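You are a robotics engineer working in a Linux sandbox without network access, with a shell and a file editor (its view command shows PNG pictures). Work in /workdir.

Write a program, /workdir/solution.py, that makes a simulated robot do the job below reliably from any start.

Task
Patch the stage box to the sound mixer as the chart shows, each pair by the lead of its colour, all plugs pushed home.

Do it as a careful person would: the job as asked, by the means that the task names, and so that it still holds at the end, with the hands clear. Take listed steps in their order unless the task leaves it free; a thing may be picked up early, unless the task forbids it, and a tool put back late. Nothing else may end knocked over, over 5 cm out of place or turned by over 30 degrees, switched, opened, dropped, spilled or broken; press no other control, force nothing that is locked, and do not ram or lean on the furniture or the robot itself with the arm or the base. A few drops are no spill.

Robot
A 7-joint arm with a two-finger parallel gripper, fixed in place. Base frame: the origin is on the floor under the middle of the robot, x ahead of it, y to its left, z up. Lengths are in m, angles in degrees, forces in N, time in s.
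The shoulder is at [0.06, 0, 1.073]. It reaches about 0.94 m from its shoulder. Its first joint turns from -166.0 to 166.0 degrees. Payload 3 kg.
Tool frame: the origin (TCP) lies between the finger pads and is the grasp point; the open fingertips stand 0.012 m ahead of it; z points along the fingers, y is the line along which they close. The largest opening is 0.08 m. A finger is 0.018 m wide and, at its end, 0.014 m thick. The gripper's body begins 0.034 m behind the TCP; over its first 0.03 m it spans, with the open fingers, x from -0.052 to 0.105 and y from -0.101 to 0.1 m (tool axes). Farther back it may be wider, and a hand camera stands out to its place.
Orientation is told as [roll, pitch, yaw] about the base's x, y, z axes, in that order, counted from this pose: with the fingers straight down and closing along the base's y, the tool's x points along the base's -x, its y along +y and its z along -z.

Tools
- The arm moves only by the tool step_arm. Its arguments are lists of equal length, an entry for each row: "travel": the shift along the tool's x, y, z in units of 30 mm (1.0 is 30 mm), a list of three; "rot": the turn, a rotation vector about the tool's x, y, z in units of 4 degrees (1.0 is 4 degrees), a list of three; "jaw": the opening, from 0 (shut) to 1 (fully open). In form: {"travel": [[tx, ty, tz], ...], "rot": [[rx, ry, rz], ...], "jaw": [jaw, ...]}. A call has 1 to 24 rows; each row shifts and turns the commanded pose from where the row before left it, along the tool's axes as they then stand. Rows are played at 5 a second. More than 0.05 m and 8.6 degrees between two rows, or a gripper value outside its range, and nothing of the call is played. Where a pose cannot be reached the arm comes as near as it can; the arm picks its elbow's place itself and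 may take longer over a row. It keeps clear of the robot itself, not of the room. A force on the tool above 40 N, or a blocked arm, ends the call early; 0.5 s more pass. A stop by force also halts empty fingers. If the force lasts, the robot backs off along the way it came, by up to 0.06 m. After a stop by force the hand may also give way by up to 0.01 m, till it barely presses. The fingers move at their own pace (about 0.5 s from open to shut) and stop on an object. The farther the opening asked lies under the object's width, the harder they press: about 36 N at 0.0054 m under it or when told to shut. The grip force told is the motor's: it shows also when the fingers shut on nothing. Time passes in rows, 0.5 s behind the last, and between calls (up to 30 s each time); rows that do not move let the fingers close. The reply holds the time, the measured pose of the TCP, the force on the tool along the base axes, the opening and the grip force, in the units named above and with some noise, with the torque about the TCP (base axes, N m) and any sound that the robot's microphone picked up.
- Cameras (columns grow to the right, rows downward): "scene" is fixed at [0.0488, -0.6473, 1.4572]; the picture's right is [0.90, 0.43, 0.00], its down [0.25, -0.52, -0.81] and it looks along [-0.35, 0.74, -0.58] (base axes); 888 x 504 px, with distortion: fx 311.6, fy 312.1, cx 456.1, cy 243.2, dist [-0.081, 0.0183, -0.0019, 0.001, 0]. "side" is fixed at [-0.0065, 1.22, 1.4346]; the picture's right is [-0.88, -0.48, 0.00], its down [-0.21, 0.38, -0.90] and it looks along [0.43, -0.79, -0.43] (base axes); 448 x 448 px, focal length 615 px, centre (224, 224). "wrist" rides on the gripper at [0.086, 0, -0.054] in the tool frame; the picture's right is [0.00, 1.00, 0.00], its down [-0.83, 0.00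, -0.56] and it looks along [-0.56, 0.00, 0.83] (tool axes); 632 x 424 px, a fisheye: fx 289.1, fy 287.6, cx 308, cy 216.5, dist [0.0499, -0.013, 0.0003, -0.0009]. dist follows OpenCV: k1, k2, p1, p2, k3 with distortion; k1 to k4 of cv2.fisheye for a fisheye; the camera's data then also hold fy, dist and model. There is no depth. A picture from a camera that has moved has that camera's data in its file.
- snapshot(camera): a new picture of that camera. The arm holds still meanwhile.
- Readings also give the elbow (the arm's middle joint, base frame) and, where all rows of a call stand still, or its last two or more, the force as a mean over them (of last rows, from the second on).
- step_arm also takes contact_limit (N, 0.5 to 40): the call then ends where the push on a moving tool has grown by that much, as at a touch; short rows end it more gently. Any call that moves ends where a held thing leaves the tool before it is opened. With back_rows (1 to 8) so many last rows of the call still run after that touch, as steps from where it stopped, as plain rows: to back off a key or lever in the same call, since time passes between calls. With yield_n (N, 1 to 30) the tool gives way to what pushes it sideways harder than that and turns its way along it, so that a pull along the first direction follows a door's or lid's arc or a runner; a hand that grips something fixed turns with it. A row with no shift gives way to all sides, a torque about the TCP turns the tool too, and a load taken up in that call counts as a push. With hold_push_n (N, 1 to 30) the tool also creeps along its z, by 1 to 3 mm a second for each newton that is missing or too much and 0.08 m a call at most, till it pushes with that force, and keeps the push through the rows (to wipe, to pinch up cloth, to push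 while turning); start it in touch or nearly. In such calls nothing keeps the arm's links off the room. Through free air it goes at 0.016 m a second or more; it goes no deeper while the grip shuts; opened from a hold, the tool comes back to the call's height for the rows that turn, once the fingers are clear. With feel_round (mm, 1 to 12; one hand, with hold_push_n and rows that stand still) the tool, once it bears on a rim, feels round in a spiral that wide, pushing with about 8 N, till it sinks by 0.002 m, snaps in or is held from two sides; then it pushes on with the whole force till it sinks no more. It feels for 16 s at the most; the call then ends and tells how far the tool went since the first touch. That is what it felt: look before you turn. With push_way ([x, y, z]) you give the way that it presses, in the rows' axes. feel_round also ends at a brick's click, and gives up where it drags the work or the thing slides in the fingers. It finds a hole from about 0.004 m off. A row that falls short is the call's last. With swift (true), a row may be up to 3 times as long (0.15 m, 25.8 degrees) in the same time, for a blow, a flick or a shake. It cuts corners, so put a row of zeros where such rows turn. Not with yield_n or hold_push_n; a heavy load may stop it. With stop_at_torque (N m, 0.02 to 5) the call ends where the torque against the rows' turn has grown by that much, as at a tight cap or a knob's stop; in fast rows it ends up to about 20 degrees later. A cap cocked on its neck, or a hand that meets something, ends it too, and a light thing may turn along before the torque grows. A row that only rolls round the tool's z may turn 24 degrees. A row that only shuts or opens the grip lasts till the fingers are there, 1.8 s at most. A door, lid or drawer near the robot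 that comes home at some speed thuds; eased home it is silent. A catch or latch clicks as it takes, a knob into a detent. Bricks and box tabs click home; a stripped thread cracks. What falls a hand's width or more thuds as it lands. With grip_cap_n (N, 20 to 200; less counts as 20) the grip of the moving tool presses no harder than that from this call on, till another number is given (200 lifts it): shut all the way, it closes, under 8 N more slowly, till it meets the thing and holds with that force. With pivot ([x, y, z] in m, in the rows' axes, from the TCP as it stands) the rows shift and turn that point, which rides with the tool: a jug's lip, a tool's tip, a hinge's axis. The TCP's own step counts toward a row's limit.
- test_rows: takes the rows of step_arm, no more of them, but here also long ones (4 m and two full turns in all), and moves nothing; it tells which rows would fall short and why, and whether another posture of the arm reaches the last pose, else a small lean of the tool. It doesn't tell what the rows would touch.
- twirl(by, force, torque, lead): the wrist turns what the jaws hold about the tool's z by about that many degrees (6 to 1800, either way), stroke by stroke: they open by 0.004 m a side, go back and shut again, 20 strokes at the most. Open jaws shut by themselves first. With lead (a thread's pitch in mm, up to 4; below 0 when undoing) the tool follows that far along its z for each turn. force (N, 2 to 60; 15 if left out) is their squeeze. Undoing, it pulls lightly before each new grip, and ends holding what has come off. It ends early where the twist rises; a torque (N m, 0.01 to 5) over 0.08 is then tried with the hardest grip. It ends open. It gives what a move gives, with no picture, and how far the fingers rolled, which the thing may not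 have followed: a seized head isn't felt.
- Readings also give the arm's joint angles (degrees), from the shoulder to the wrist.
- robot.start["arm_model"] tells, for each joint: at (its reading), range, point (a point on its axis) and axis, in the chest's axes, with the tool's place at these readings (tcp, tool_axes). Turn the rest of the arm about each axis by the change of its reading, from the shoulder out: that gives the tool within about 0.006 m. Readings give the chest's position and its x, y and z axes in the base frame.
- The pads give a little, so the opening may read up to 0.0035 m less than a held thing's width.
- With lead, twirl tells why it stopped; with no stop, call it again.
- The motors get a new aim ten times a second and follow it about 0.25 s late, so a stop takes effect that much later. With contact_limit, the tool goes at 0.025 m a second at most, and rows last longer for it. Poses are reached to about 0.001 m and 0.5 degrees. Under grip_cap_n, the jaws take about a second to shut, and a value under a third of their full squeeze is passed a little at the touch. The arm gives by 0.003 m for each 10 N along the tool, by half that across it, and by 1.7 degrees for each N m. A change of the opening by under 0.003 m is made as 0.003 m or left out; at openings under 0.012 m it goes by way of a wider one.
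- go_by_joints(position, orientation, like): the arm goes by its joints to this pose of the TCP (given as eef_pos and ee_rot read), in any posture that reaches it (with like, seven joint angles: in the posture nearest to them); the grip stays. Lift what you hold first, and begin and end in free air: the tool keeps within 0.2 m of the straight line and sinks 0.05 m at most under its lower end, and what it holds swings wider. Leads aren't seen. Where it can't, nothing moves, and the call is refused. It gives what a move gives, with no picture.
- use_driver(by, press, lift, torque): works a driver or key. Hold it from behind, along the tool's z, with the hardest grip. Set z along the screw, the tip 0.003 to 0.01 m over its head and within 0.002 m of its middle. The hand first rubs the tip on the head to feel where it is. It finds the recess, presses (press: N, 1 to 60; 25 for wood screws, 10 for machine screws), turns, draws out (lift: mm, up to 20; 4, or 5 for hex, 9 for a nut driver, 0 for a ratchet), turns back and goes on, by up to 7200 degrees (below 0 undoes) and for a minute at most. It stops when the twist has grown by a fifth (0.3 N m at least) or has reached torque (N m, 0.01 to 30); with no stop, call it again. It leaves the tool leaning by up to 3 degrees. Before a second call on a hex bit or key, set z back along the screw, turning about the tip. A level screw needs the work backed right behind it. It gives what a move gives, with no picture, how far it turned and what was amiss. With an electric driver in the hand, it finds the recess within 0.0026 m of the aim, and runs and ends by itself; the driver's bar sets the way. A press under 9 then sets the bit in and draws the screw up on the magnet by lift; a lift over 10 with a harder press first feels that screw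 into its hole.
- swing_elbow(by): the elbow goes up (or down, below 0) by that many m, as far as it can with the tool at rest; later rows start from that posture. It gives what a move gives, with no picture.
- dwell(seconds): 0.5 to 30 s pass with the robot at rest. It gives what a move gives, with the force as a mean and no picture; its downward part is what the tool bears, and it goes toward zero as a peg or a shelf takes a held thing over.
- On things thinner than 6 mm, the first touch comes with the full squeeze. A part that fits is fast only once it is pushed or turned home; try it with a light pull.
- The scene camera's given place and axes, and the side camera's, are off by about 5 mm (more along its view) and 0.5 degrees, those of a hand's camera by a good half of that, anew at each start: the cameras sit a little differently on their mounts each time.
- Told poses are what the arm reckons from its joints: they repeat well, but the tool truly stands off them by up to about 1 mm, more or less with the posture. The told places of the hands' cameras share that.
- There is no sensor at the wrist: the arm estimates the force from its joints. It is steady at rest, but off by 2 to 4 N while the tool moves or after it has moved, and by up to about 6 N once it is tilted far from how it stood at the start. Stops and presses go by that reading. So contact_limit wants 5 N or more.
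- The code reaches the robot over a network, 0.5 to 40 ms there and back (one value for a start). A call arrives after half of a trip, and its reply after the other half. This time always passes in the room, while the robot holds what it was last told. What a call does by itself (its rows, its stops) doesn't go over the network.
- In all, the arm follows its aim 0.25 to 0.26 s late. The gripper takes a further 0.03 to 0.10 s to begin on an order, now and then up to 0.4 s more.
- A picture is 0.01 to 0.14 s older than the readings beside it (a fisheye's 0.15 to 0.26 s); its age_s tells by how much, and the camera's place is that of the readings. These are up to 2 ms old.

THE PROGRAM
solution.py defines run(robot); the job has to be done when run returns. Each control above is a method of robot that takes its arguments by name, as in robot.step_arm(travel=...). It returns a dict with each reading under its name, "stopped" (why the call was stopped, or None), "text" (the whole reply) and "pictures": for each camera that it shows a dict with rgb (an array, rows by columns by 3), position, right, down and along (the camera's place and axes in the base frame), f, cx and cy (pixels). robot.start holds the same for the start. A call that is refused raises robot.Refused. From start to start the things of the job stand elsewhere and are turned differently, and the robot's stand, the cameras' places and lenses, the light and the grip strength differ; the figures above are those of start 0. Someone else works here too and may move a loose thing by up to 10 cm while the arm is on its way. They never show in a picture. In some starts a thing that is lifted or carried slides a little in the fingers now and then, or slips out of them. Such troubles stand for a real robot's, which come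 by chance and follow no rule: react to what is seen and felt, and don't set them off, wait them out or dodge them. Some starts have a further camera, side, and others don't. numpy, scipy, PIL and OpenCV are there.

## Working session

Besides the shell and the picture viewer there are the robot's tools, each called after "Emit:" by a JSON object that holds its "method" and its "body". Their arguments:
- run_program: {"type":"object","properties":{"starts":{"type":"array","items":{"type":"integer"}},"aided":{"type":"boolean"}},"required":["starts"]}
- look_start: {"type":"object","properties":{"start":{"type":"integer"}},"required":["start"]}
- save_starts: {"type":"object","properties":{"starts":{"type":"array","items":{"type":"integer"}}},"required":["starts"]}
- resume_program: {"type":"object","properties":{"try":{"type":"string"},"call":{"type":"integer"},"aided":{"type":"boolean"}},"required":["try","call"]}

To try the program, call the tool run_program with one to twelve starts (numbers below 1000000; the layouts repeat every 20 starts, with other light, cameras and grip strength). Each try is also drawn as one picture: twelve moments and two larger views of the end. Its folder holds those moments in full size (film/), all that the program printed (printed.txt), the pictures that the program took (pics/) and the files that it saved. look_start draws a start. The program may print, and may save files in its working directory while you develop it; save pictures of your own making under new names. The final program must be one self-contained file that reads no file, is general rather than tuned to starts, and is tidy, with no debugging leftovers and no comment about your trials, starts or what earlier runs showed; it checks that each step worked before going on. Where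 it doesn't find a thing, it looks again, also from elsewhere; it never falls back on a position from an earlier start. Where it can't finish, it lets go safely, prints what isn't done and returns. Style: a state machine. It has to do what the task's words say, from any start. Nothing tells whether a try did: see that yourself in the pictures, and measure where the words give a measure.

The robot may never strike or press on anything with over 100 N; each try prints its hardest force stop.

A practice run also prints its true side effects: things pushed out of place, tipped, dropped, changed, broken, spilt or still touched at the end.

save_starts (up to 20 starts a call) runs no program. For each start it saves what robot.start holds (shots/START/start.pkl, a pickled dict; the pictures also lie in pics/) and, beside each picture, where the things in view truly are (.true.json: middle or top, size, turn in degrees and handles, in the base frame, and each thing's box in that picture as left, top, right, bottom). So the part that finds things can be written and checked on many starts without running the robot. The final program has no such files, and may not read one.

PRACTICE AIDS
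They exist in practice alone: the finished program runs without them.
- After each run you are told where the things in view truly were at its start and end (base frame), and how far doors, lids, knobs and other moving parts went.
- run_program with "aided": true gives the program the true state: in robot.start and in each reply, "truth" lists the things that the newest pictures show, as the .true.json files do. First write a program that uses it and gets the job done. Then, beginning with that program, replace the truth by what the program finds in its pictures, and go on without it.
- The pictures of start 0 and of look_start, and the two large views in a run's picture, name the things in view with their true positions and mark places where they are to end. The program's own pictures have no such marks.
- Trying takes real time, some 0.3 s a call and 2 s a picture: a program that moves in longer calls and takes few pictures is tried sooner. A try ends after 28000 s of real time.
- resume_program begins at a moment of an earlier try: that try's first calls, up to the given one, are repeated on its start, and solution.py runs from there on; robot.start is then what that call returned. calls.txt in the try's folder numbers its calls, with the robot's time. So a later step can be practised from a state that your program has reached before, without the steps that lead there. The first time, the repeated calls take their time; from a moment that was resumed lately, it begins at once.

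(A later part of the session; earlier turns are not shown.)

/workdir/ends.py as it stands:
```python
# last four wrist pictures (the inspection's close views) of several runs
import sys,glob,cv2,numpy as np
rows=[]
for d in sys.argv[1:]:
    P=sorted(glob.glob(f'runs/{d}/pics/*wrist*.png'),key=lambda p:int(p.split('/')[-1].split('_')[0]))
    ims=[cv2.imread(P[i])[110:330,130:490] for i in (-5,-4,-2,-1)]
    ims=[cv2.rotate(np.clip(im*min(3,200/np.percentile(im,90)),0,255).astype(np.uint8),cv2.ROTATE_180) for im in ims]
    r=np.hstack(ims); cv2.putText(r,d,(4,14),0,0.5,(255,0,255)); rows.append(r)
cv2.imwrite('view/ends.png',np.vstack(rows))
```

Emit:
{"method": "run_program", "body": {"starts": [1143,1144,1145,1146,1147,1148,1149,1150]}}

```text
start 1143: the program ran to its end; ended at 947 s after 693 calls; force stops 0; side effects: none; picture: runs/058_start1143/film.png
truly, at the start (base frame, m): red lead middle [0.422, 0.549, 0.743]; red plug middle [0.224, 0.761, 0.747], turned -137.0 degrees; red plug middle [0.621, 0.339, 0.747], turned 44.0 degrees; yellow lead middle [0.416, 0.385, 0.743]; yellow plug middle [0.204, 0.583, 0.747], turned -135.0 degrees; yellow plug middle [0.628, 0.188, 0.747], turned 51.0 degrees; green lead middle [0.459, 0.566, 0.743]; green plug middle [0.258, 0.775, 0.747], turned -137.0 degrees; green plug middle [0.661, 0.358, 0.747], turned 45.0 degrees; blue lead middle [0.475, 0.431, 0.744]; blue plug middle [0.255, 0.62, 0.747], turned 44.0 degrees; blue plug middle [0.689, 0.236, 0.747], turned -132.0 degrees; white lead middle [0.539, 0.449, 0.743]; white plug middle [0.339, 0.659, 0.747], turned 53.0 degrees; white plug middle [0.74, 0.24, 0.747], turned 56.0 degrees; orange lead middle [0.387, 0.49, 0.743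]
truly, at the end (base frame, m): red lead middle [0.398, 0.505, 0.756]; red plug middle [0.369, 0.719, 0.78], turned -35.0 degrees; red plug middle [0.603, 0.47, 0.78], turned -47.0 degrees; yellow lead middle [0.389, 0.493, 0.757]; yellow plug middle [0.402, 0.696, 0.78], turned -32.0 degrees; yellow plug middle [0.575, 0.498, 0.78], turned -69.0 degrees; green lead middle [0.463, 0.468, 0.755]; green plug middle [0.435, 0.674, 0.78], turned -34.0 degrees; green plug middle [0.661, 0.414, 0.78], turned -48.0 degrees; blue lead middle [0.488, 0.423, 0.759]; blue plug middle [0.468, 0.651, 0.78], turned -32.0 degrees; blue plug middle [0.689, 0.386, 0.78], turned -47.0 degrees; white lead middle [0.51, 0.417, 0.755]; white plug middle [0.5, 0.628, 0.78], turned 143.0 degrees; white plug middle [0.632, 0.442, 0.78], turned 135.0 degrees; orange lead middle [0.53, 0.381, 0.758]
All leads are plugged in as the chart shows.

start 1144: the program ran to its end; ended at 1119 s after 784 calls; force stops 0; side effects: none; picture: runs/058_start1144/film.png
truly, at the start (base frame, m): red lead middle [0.346, 0.512, 0.743]; red plug middle [0.137, 0.712, 0.747], turned -134.0 degrees; red plug middle [0.557, 0.312, 0.747], turned 47.0 degrees; yellow lead middle [0.43, 0.303, 0.743]; yellow plug middle [0.225, 0.509, 0.747], turned -137.0 degrees; yellow plug middle [0.635, 0.099, 0.747], turned 47.0 degrees; green lead middle [0.399, 0.579, 0.743]; green plug middle [0.23, 0.808, 0.747], turned 26.0 degrees; green plug middle [0.594, 0.365, 0.747], turned -143.0 degrees; blue lead middle [0.427, 0.417, 0.743]; blue plug middle [0.218, 0.618, 0.747], turned 55.0 degrees; blue plug middle [0.636, 0.216, 0.747], turned -136.0 degrees; white lead middle [0.484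, 0.472, 0.743]; white plug middle [0.257, 0.652, 0.747], turned 59.0 degrees; white plug middle [0.711, 0.292, 0.747], turned -139.0 degrees; orange lead middle [0.273, 0.504, 0.743]
truly, at the end (base frame, m): red lead middle [0.319, 0.524, 0.757]; red plug middle [0.294, 0.744, 0.78], turned -56.0 degrees; red plug middle [0.522, 0.478, 0.78], turned 135.0 degrees; yellow lead middle [0.297, 0.529, 0.758]; yellow plug middle [0.319, 0.713, 0.78], turned 129.0 degrees; yellow plug middle [0.495, 0.507, 0.78], turned -56.0 degrees; green lead middle [0.366, 0.479, 0.757]; green plug middle [0.344, 0.682, 0.78], turned 126.0 degrees; green plug middle [0.577, 0.42, 0.78], turned 133.0 degrees; blue lead middle [0.399, 0.438, 0.76]; blue plug middle [0.369, 0.65, 0.78], turned -49.0 degrees; blue plug middle [0.605, 0.391, 0.78], turned -48.0 degrees; white lead middle [0.421, 0.419, 0.757]; white plug middle [0.394, 0.619, 0.78], turned -44.0 degrees; white plug middle [0.55, 0.449, 0.78], turned -49.0 degrees; orange lead middle [0.423, 0.386, 0.758]
All leads are plugged in as the chart shows.

start 1145: the program ran to its end; ended at 886 s after 650 calls; force stops 0; side effects: none; picture: runs/058_start1145/film.png
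truly, at the start (base frame, m): red lead middle [0.396, 0.481, 0.743]; red plug middle [0.192, 0.687, 0.747], turned -136.0 degrees; red plug middle [0.602, 0.277, 0.747], turned 46.0 degrees; yellow lead middle [0.4, 0.325, 0.743]; yellow plug middle [0.195, 0.531, 0.747], turned -137.0 degrees; yellow plug middle [0.605, 0.12, 0.747], turned 47.0 degrees; green lead middle [0.46, 0.517, 0.743]; green plug middle [0.253, 0.721, 0.747], turned -135.0 degrees; green plug middle [0.668, 0.315, 0.747], turned 46.0 degrees; blue lead middle [0.431, 0.402, 0.743]; blue plug middle [0.226, 0.607, 0.747], turned 55.0 degrees; blue plug middle [0.635, 0.197, 0.747], turned -137.0 degrees; white lead middle [0.539, 0.363, 0.743]; white plug middle [0.33, 0.564, 0.747], turned 54.0 degrees; white plug middle [0.748, 0.162, 0.747], turned 59.0 degrees; orange lead middle [0.347, 0.412, 0.743]
truly, at the end (base frame, m): red lead middle [0.354, 0.496, 0.758]; red plug middle [0.321, 0.687, 0.78], turned -46.0 degrees; red plug middle [0.585, 0.477, 0.78], turned 130.0 degrees; yellow lead middle [0.352, 0.482, 0.759]; yellow plug middle [0.349, 0.659, 0.78], turned -30.0 degrees; yellow plug middle [0.559, 0.508, 0.78], turned 132.0 degrees; green lead middle [0.421, 0.44, 0.756]; green plug middle [0.378, 0.631, 0.78], turned 133.0 degrees; green plug middle [0.635, 0.414, 0.78], turned 134.0 degrees; blue lead middle [0.438, 0.403, 0.757]; blue plug middle [0.406, 0.603, 0.78], turned 134.0 degrees; blue plug middle [0.66, 0.383, 0.78], turned -54.0 degrees; white lead middle [0.472, 0.422, 0.756]; white plug middle [0.435, 0.575, 0.78], turned -42.0 degrees; white plug middle [0.61, 0.446, 0.78], turned -50.0 degrees; orange lead middle [0.472, 0.352, 0.758]
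All leads are plugged in as the chart shows.

start 1146: the program ran to its end; ended at 940 s after 667 calls; force stops 0; side effects: none; picture: runs/058_start1146/film.png
truly, at the start (base frame, m): red lead middle [0.4, 0.431, 0.743]; red plug middle [0.201, 0.642, 0.747], turned -137.0 degrees; red plug middle [0.6, 0.221, 0.747], turned 44.0 degrees; yellow lead middle [0.45, 0.194, 0.747]; yellow plug middle [0.252, 0.404, 0.747], turned 38.0 degrees; yellow plug middle [0.663, 0.001, 0.747], turned -135.0 degrees; green lead middle [0.442, 0.479, 0.743]; green plug middle [0.243, 0.69, 0.747], turned -137.0 degrees; green plug middle [0.643, 0.27, 0.747], turned 44.0 degrees; blue lead middle [0.415, 0.272, 0.745]; blue plug middle [0.21, 0.468, 0.747], turned 62.0 degrees; blue plug middle [0.601, 0.052, 0.747], turned -130.0 degrees; white lead middle [0.506, 0.365, 0.743]; white plug middle [0.295, 0.564, 0.747], turned 56.0 degrees; white plug middle [0.718, 0.167, 0.747], turned 59.0 degrees; orange lead middle [0.391, 0.365, 0.743]
truly, at the end (base frame, m): red lead middle [0.36, 0.426, 0.758]; red plug middle [0.324, 0.628, 0.78], turned -48.0 degrees; red plug middle [0.581, 0.397, 0.78], turned 136.0 degrees; yellow lead middle [0.348, 0.412, 0.761]; yellow plug middle [0.351, 0.599, 0.78], turned 144.0 degrees; yellow plug middle [0.553, 0.426, 0.78], turned -44.0 degrees; green lead middle [0.416, 0.379, 0.757]; green plug middle [0.378, 0.569, 0.78], turned -47.0 degrees; green plug middle [0.637, 0.339, 0.78], turned 139.0 degrees; blue lead middle [0.443, 0.333, 0.759]; blue plug middle [0.404, 0.539, 0.78], turned -44.0 degrees; blue plug middle [0.664, 0.31, 0.78], turned -48.0 degrees; white lead middle [0.472, 0.386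, 0.757]; white plug middle [0.431, 0.509, 0.78], turned -43.0 degrees; white plug middle [0.609, 0.368, 0.78], turned -46.0 degrees; orange lead middle [0.479, 0.282, 0.757]
All leads are plugged in as the chart shows.

start 1147: the program ran to its end; ended at 928 s after 663 calls; force stops 0; side effects: none; picture: runs/058_start1147/film.png
truly, at the start (base frame, m): red lead middle [0.4, 0.561, 0.744]; red plug middle [0.243, 0.804, 0.747], turned -147.0 degrees; red plug middle [0.528, 0.304, 0.747], turned -1.0 degrees; yellow lead middle [0.385, 0.346, 0.743]; yellow plug middle [0.174, 0.545, 0.747], turned -135.0 degrees; yellow plug middle [0.597, 0.148, 0.747], turned 49.0 degrees; green lead middle [0.419, 0.518, 0.744]; green plug middle [0.201, 0.708, 0.747], turned -133.0 degrees; green plug middle [0.636, 0.326, 0.747], turned 48.0 degrees; blue lead middle [0.528, 0.376, 0.743]; blue plug middle [0.315, 0.56, 0.749], turned 125.0 degrees; blue plug middle [0.757, 0.202, 0.747], turned 54.0 degrees; white lead middle [0.481, 0.416, 0.744]; white plug middle [0.26, 0.589, 0.748], turned 75.0 degrees; white plug middle [0.682, 0.209, 0.747], turned -132.0 degrees; orange lead middle [0.352, 0.468, 0.743]
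truly, at the end (base frame, m): red lead middle [0.363, 0.515, 0.757]; red plug middle [0.341, 0.727, 0.78], turned 134.0 degrees; red plug middle [0.578, 0.468, 0.78], turned 130.0 degrees; yellow lead middle [0.354, 0.503, 0.759]; yellow plug middle [0.367, 0.697, 0.78], turned -36.0 degrees; yellow plug middle [0.554, 0.499, 0.78], turned 141.0 degrees; green lead middle [0.415, 0.461, 0.76]; green plug middle [0.393, 0.667, 0.78], turned 130.0 degrees; green plug middle [0.628, 0.405, 0.78], turned 128.0 degrees; blue lead middle [0.441, 0.42, 0.757]; blue plug middle [0.419, 0.636, 0.78], turned -38.0 degrees; blue plug middle [0.653, 0.374, 0.78], turned -53.0 degrees; white lead middle [0.413, 0.426, 0.757]; white plug middle [0.445, 0.606, 0.78], turned -49.0 degrees; white plug middle [0.603, 0.436, 0.78], turned -52.0 degrees; orange lead middle [0.467, 0.372, 0.758]
All leads are plugged in as the chart shows.

start 1148: the program ran to its end; ended at 940 s after 686 calls; force stops 0; side effects: none; picture: runs/058_start1148/film.png
truly, at the start (base frame, m): red lead middle [0.345, 0.53, 0.744]; red plug middle [0.144, 0.738, 0.747], turned -135.0 degrees; red plug middle [0.547, 0.321, 0.747], turned 47.0 degrees; yellow lead middle [0.368, 0.384, 0.743]; yellow plug middle [0.149, 0.575, 0.747], turned -133.0 degrees; yellow plug middle [0.587, 0.194, 0.747], turned 52.0 degrees; green lead middle [0.391, 0.589, 0.744]; green plug middle [0.195, 0.8, 0.747], turned -138.0 degrees; green plug middle [0.582, 0.373, 0.747], turned 47.0 degrees; blue lead middle [0.491, 0.426, 0.743]; blue plug middle [0.248, 0.584, 0.747], turned 57.0 degrees; blue plug middle [0.733, 0.267, 0.747], turned -125.0 degrees; white lead middle [0.544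, 0.448, 0.743]; white plug middle [0.3, 0.602, 0.747], turned 52.0 degrees; white plug middle [0.781, 0.281, 0.747], turned -124.0 degrees; orange lead middle [0.33, 0.473, 0.743]
truly, at the end (base frame, m): red lead middle [0.322, 0.544, 0.758]; red plug middle [0.286, 0.753, 0.78], turned -44.0 degrees; red plug middle [0.532, 0.505, 0.78], turned 142.0 degrees; yellow lead middle [0.312, 0.525, 0.757]; yellow plug middle [0.315, 0.725, 0.78], turned -41.0 degrees; yellow plug middle [0.501, 0.53, 0.78], turned 150.0 degrees; green lead middle [0.384, 0.491, 0.757]; green plug middle [0.343, 0.697, 0.78], turned 134.0 degrees; green plug middle [0.594, 0.454, 0.78], turned 141.0 degrees; blue lead middle [0.414, 0.452, 0.76]; blue plug middle [0.371, 0.668, 0.78], turned -42.0 degrees; blue plug middle [0.625, 0.429, 0.78], turned -40.0 degrees; white lead middle [0.429, 0.441, 0.756]; white plug middle [0.4, 0.64, 0.78], turned -43.0 degrees; white plug middle [0.563, 0.479, 0.78], turned -40.0 degrees; orange lead middle [0.449, 0.408, 0.758]
All leads are plugged in as the chart shows.

start 1149: the program ran to its end; ended at 960 s after 681 calls; force stops 0; side effects: none; picture: runs/058_start1149/film.png
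truly, at the start (base frame, m): red lead middle [0.356, 0.521, 0.743]; red plug middle [0.153, 0.728, 0.747], turned -136.0 degrees; red plug middle [0.559, 0.314, 0.747], turned 45.0 degrees; yellow lead middle [0.391, 0.372, 0.743]; yellow plug middle [0.183, 0.575, 0.747], turned -136.0 degrees; yellow plug middle [0.599, 0.17, 0.747], turned 48.0 degrees; green lead middle [0.41, 0.564, 0.743]; green plug middle [0.206, 0.77, 0.747], turned -136.0 degrees; green plug middle [0.625, 0.371, 0.747], turned 52.0 degrees; blue lead middle [0.428, 0.422, 0.743]; blue plug middle [0.221, 0.626, 0.747], turned 55.0 degrees; blue plug middle [0.634, 0.219, 0.747], turned -137.0 degrees; white lead middle [0.505, 0.437, 0.743]; white plug middle [0.282, 0.623, 0.747], turned 67.0 degrees; white plug middle [0.729, 0.253, 0.747], turned -133.0 degrees; orange lead middle [0.306, 0.478, 0.743]
truly, at the end (base frame, m): red lead middle [0.341, 0.543, 0.758]; red plug middle [0.311, 0.751, 0.78], turned -43.0 degrees; red plug middle [0.559, 0.5, 0.78], turned 132.0 degrees; yellow lead middle [0.333, 0.528, 0.758]; yellow plug middle [0.339, 0.723, 0.78], turned -41.0 degrees; yellow plug middle [0.533, 0.531, 0.78], turned -65.0 degrees; green lead middle [0.396, 0.489, 0.757]; green plug middle [0.367, 0.694, 0.78], turned -44.0 degrees; green plug middle [0.61, 0.439, 0.78], turned -52.0 degrees; blue lead middle [0.424, 0.447, 0.76]; blue plug middle [0.396, 0.666, 0.78], turned 7.0 degrees; blue plug middle [0.636, 0.409, 0.78], turned -51.0 degrees; white lead middle [0.439, 0.433, 0.756]; white plug middle [0.424, 0.638, 0.78], turned -38.0 degrees; white plug middle [0.585, 0.47, 0.78], turned -51.0 degrees; orange lead middle [0.455, 0.401, 0.758]
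All leads are plugged in as the chart shows.

start 1150: the program ran to its end; ended at 887 s after 646 calls; force stops 0; side effects: none; picture: runs/058_start1150/film.png
truly, at the start (base frame, m): red lead middle [0.374, 0.574, 0.743]; red plug middle [0.174, 0.785, 0.747], turned -136.0 degrees; red plug middle [0.58, 0.371, 0.747], turned 48.0 degrees; yellow lead middle [0.399, 0.415, 0.743]; yellow plug middle [0.19, 0.616, 0.747], turned -135.0 degrees; yellow plug middle [0.61, 0.216, 0.747], turned 49.0 degrees; green lead middle [0.415, 0.621, 0.743]; green plug middle [0.208, 0.824, 0.747], turned -135.0 degrees; green plug middle [0.624, 0.419, 0.747], turned 46.0 degrees; blue lead middle [0.46, 0.432, 0.743]; blue plug middle [0.264, 0.647, 0.747], turned 56.0 degrees; blue plug middle [0.655, 0.218, 0.747], turned -140.0 degrees; white lead middle [0.479, 0.489, 0.743]; white plug middle [0.276, 0.695, 0.747], turned 54.0 degrees; white plug middle [0.682, 0.281, 0.747], turned 51.0 degrees; orange lead middle [0.339, 0.541, 0.743]
truly, at the end (base frame, m): red lead middle [0.353, 0.554, 0.756]; red plug middle [0.325, 0.768, 0.78], turned -37.0 degrees; red plug middle [0.56, 0.525, 0.78], turned 150.0 degrees; yellow lead middle [0.344, 0.543, 0.757]; yellow plug middle [0.356, 0.742, 0.78], turned -35.0 degrees; yellow plug middle [0.531, 0.553, 0.78], turned 157.0 degrees; green lead middle [0.412, 0.521, 0.756]; green plug middle [0.386, 0.716, 0.78], turned -38.0 degrees; green plug middle [0.617, 0.47, 0.78], turned 136.0 degrees; blue lead middle [0.443, 0.468, 0.758]; blue plug middle [0.417, 0.69, 0.78], turned -25.0 degrees; blue plug middle [0.646, 0.442, 0.78], turned -46.0 degrees; white lead middle [0.49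, 0.496, 0.754]; white plug middle [0.447, 0.664, 0.78], turned -37.0 degrees; white plug middle [0.588, 0.498, 0.78], turned -44.0 degrees; orange lead middle [0.476, 0.428, 0.758]
All leads are plugged in as the chart shows.
```

```bash
cd /workdir; python t48.py "{1143:[(.369,.719),(.5,.628),(.575,.498),(.689,.386)],1144:[(.294,.744),(.394,.619),(.495,.507),(.605,.391)],1145:[(.321,.687),(.435,.575),(.559,.508),(.66,.383)],1146:[(.324,.628),(.431,.509),(.553,.426),(.664,.31)],1147:[(.341,.727),(.445,.606),(.554,.499),(.653,.374)],1148:[(.286,.753),(.4,.64),(.501,.53),(.625,.429)],1149:[(.311,.751),(.424,.638),(.533,.531),(.636,.409)],1150:[(.325,.768),(.447,.664),(.531,.553),(.646,.442)]}"; python ends.py 058_start11{43,44,45,46,47,48,49,50}; cmp solution.py cand_057.py && echo same; grep -il "thud" runs/05[78]_*/calls.txt; head -3 runs/058_start1143/calls.txt | cut -c1-250
```

```text
1143 051_start1123 shift mm [2 1 5 7] turn [0.1 2.2]
1144 051_start1124 shift mm [8 4 1 1] turn [-2.1  0.1]
1145 051_start1125 shift mm [1 1 1 1] turn [0.  0.1]
1146 051_start1126 shift mm [1 0 1 3] turn [0.3 0.7]
1147 051_start1127 shift mm [1 1 0 1] turn [ 0.1 -0.1]
1148 051_start1128 shift mm [2 2 1 1] turn [-0.7 -0. ]
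1149 051_start1129 shift mm [14  6  1  1] turn [-4.  -0.1]
1150 051_start1130 shift mm [2 2 1 1] turn [-0.7  0.2]
same
1 3.2 s step_arm
2 3.2 s snapshot
3 5.7 s step_arm
```

View /workdir/view/ends.png

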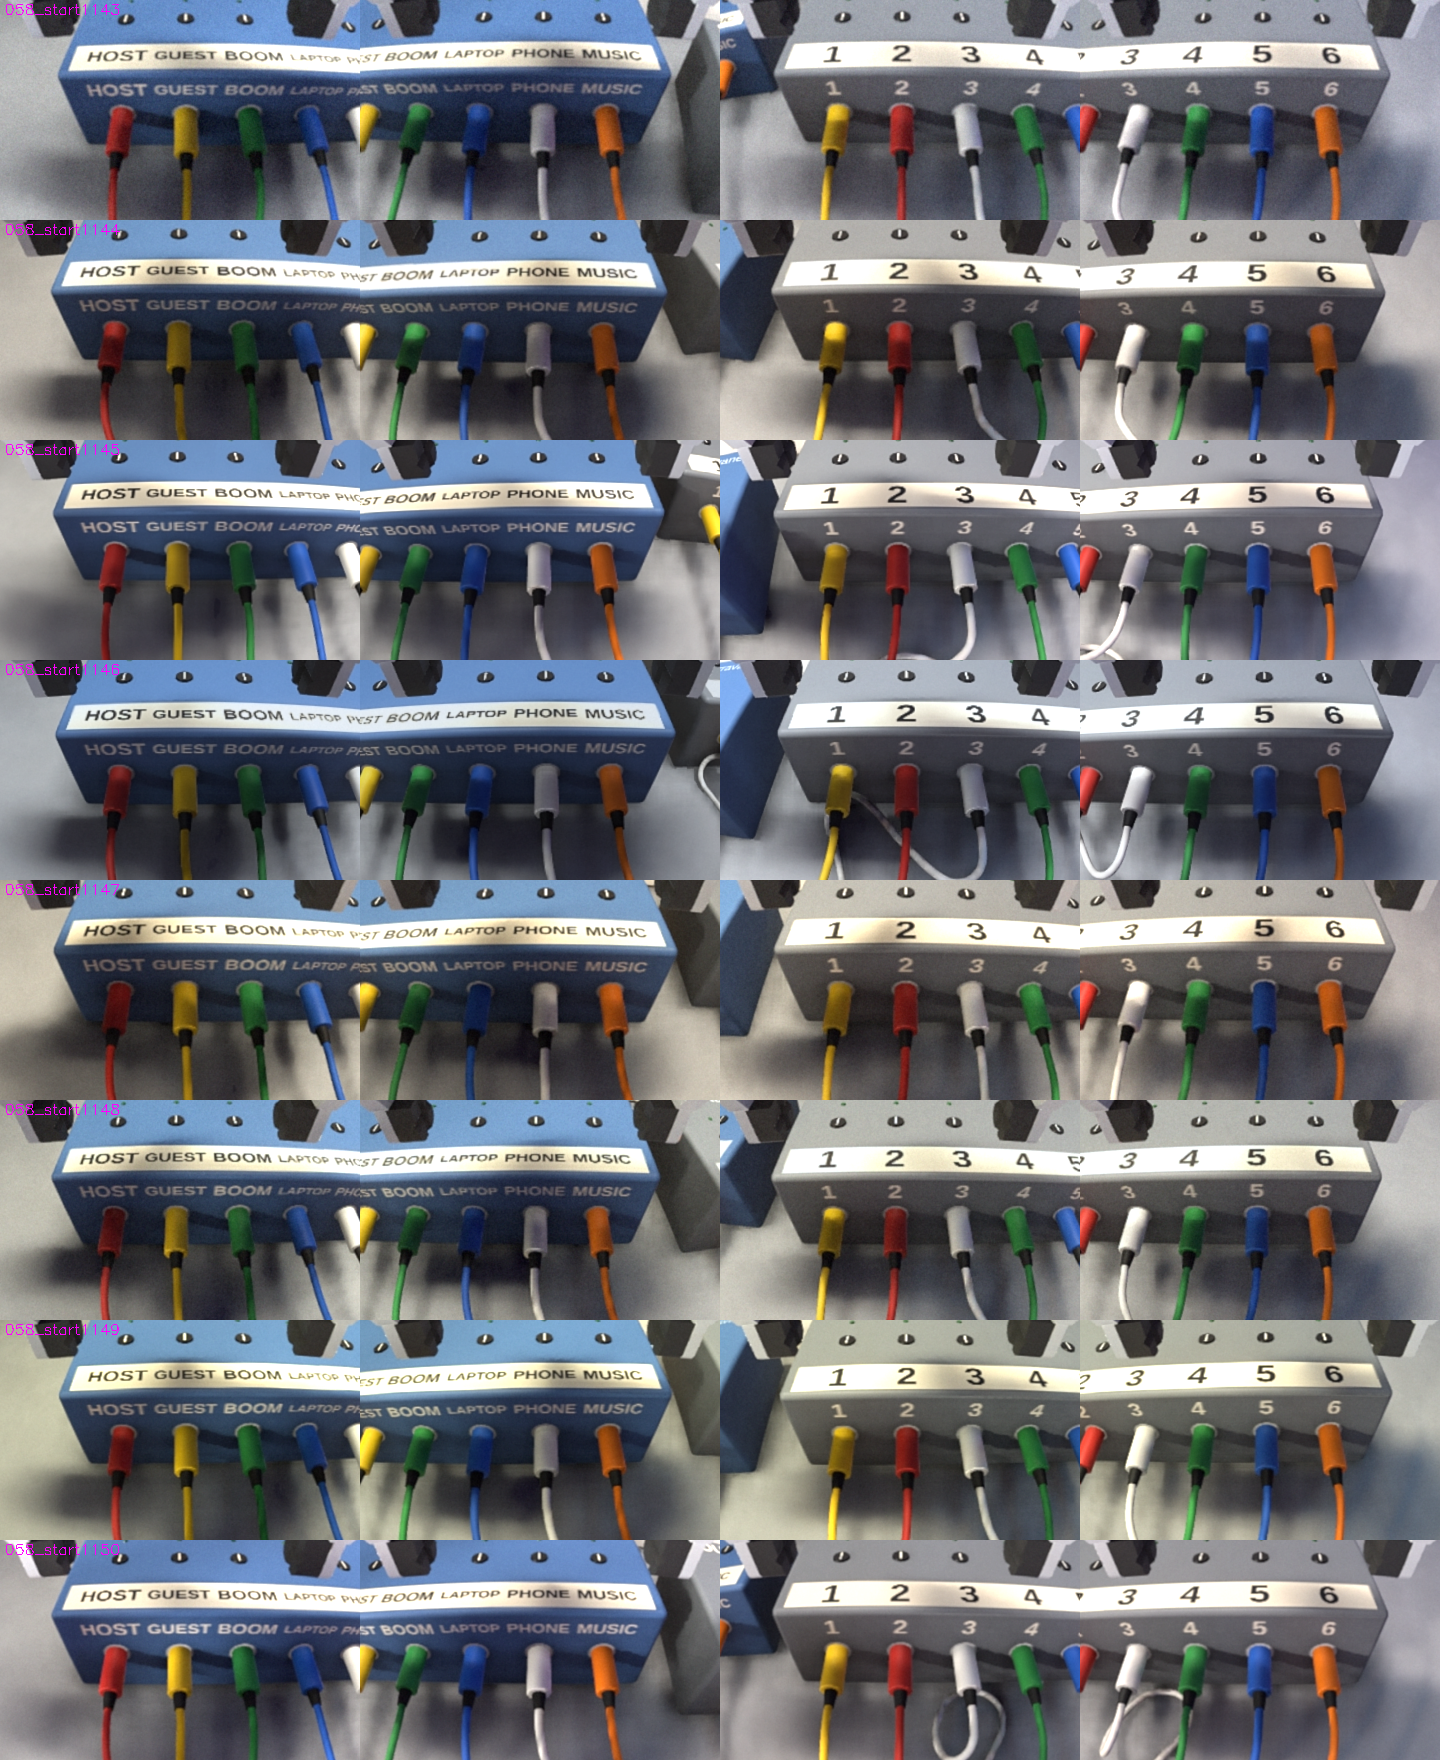

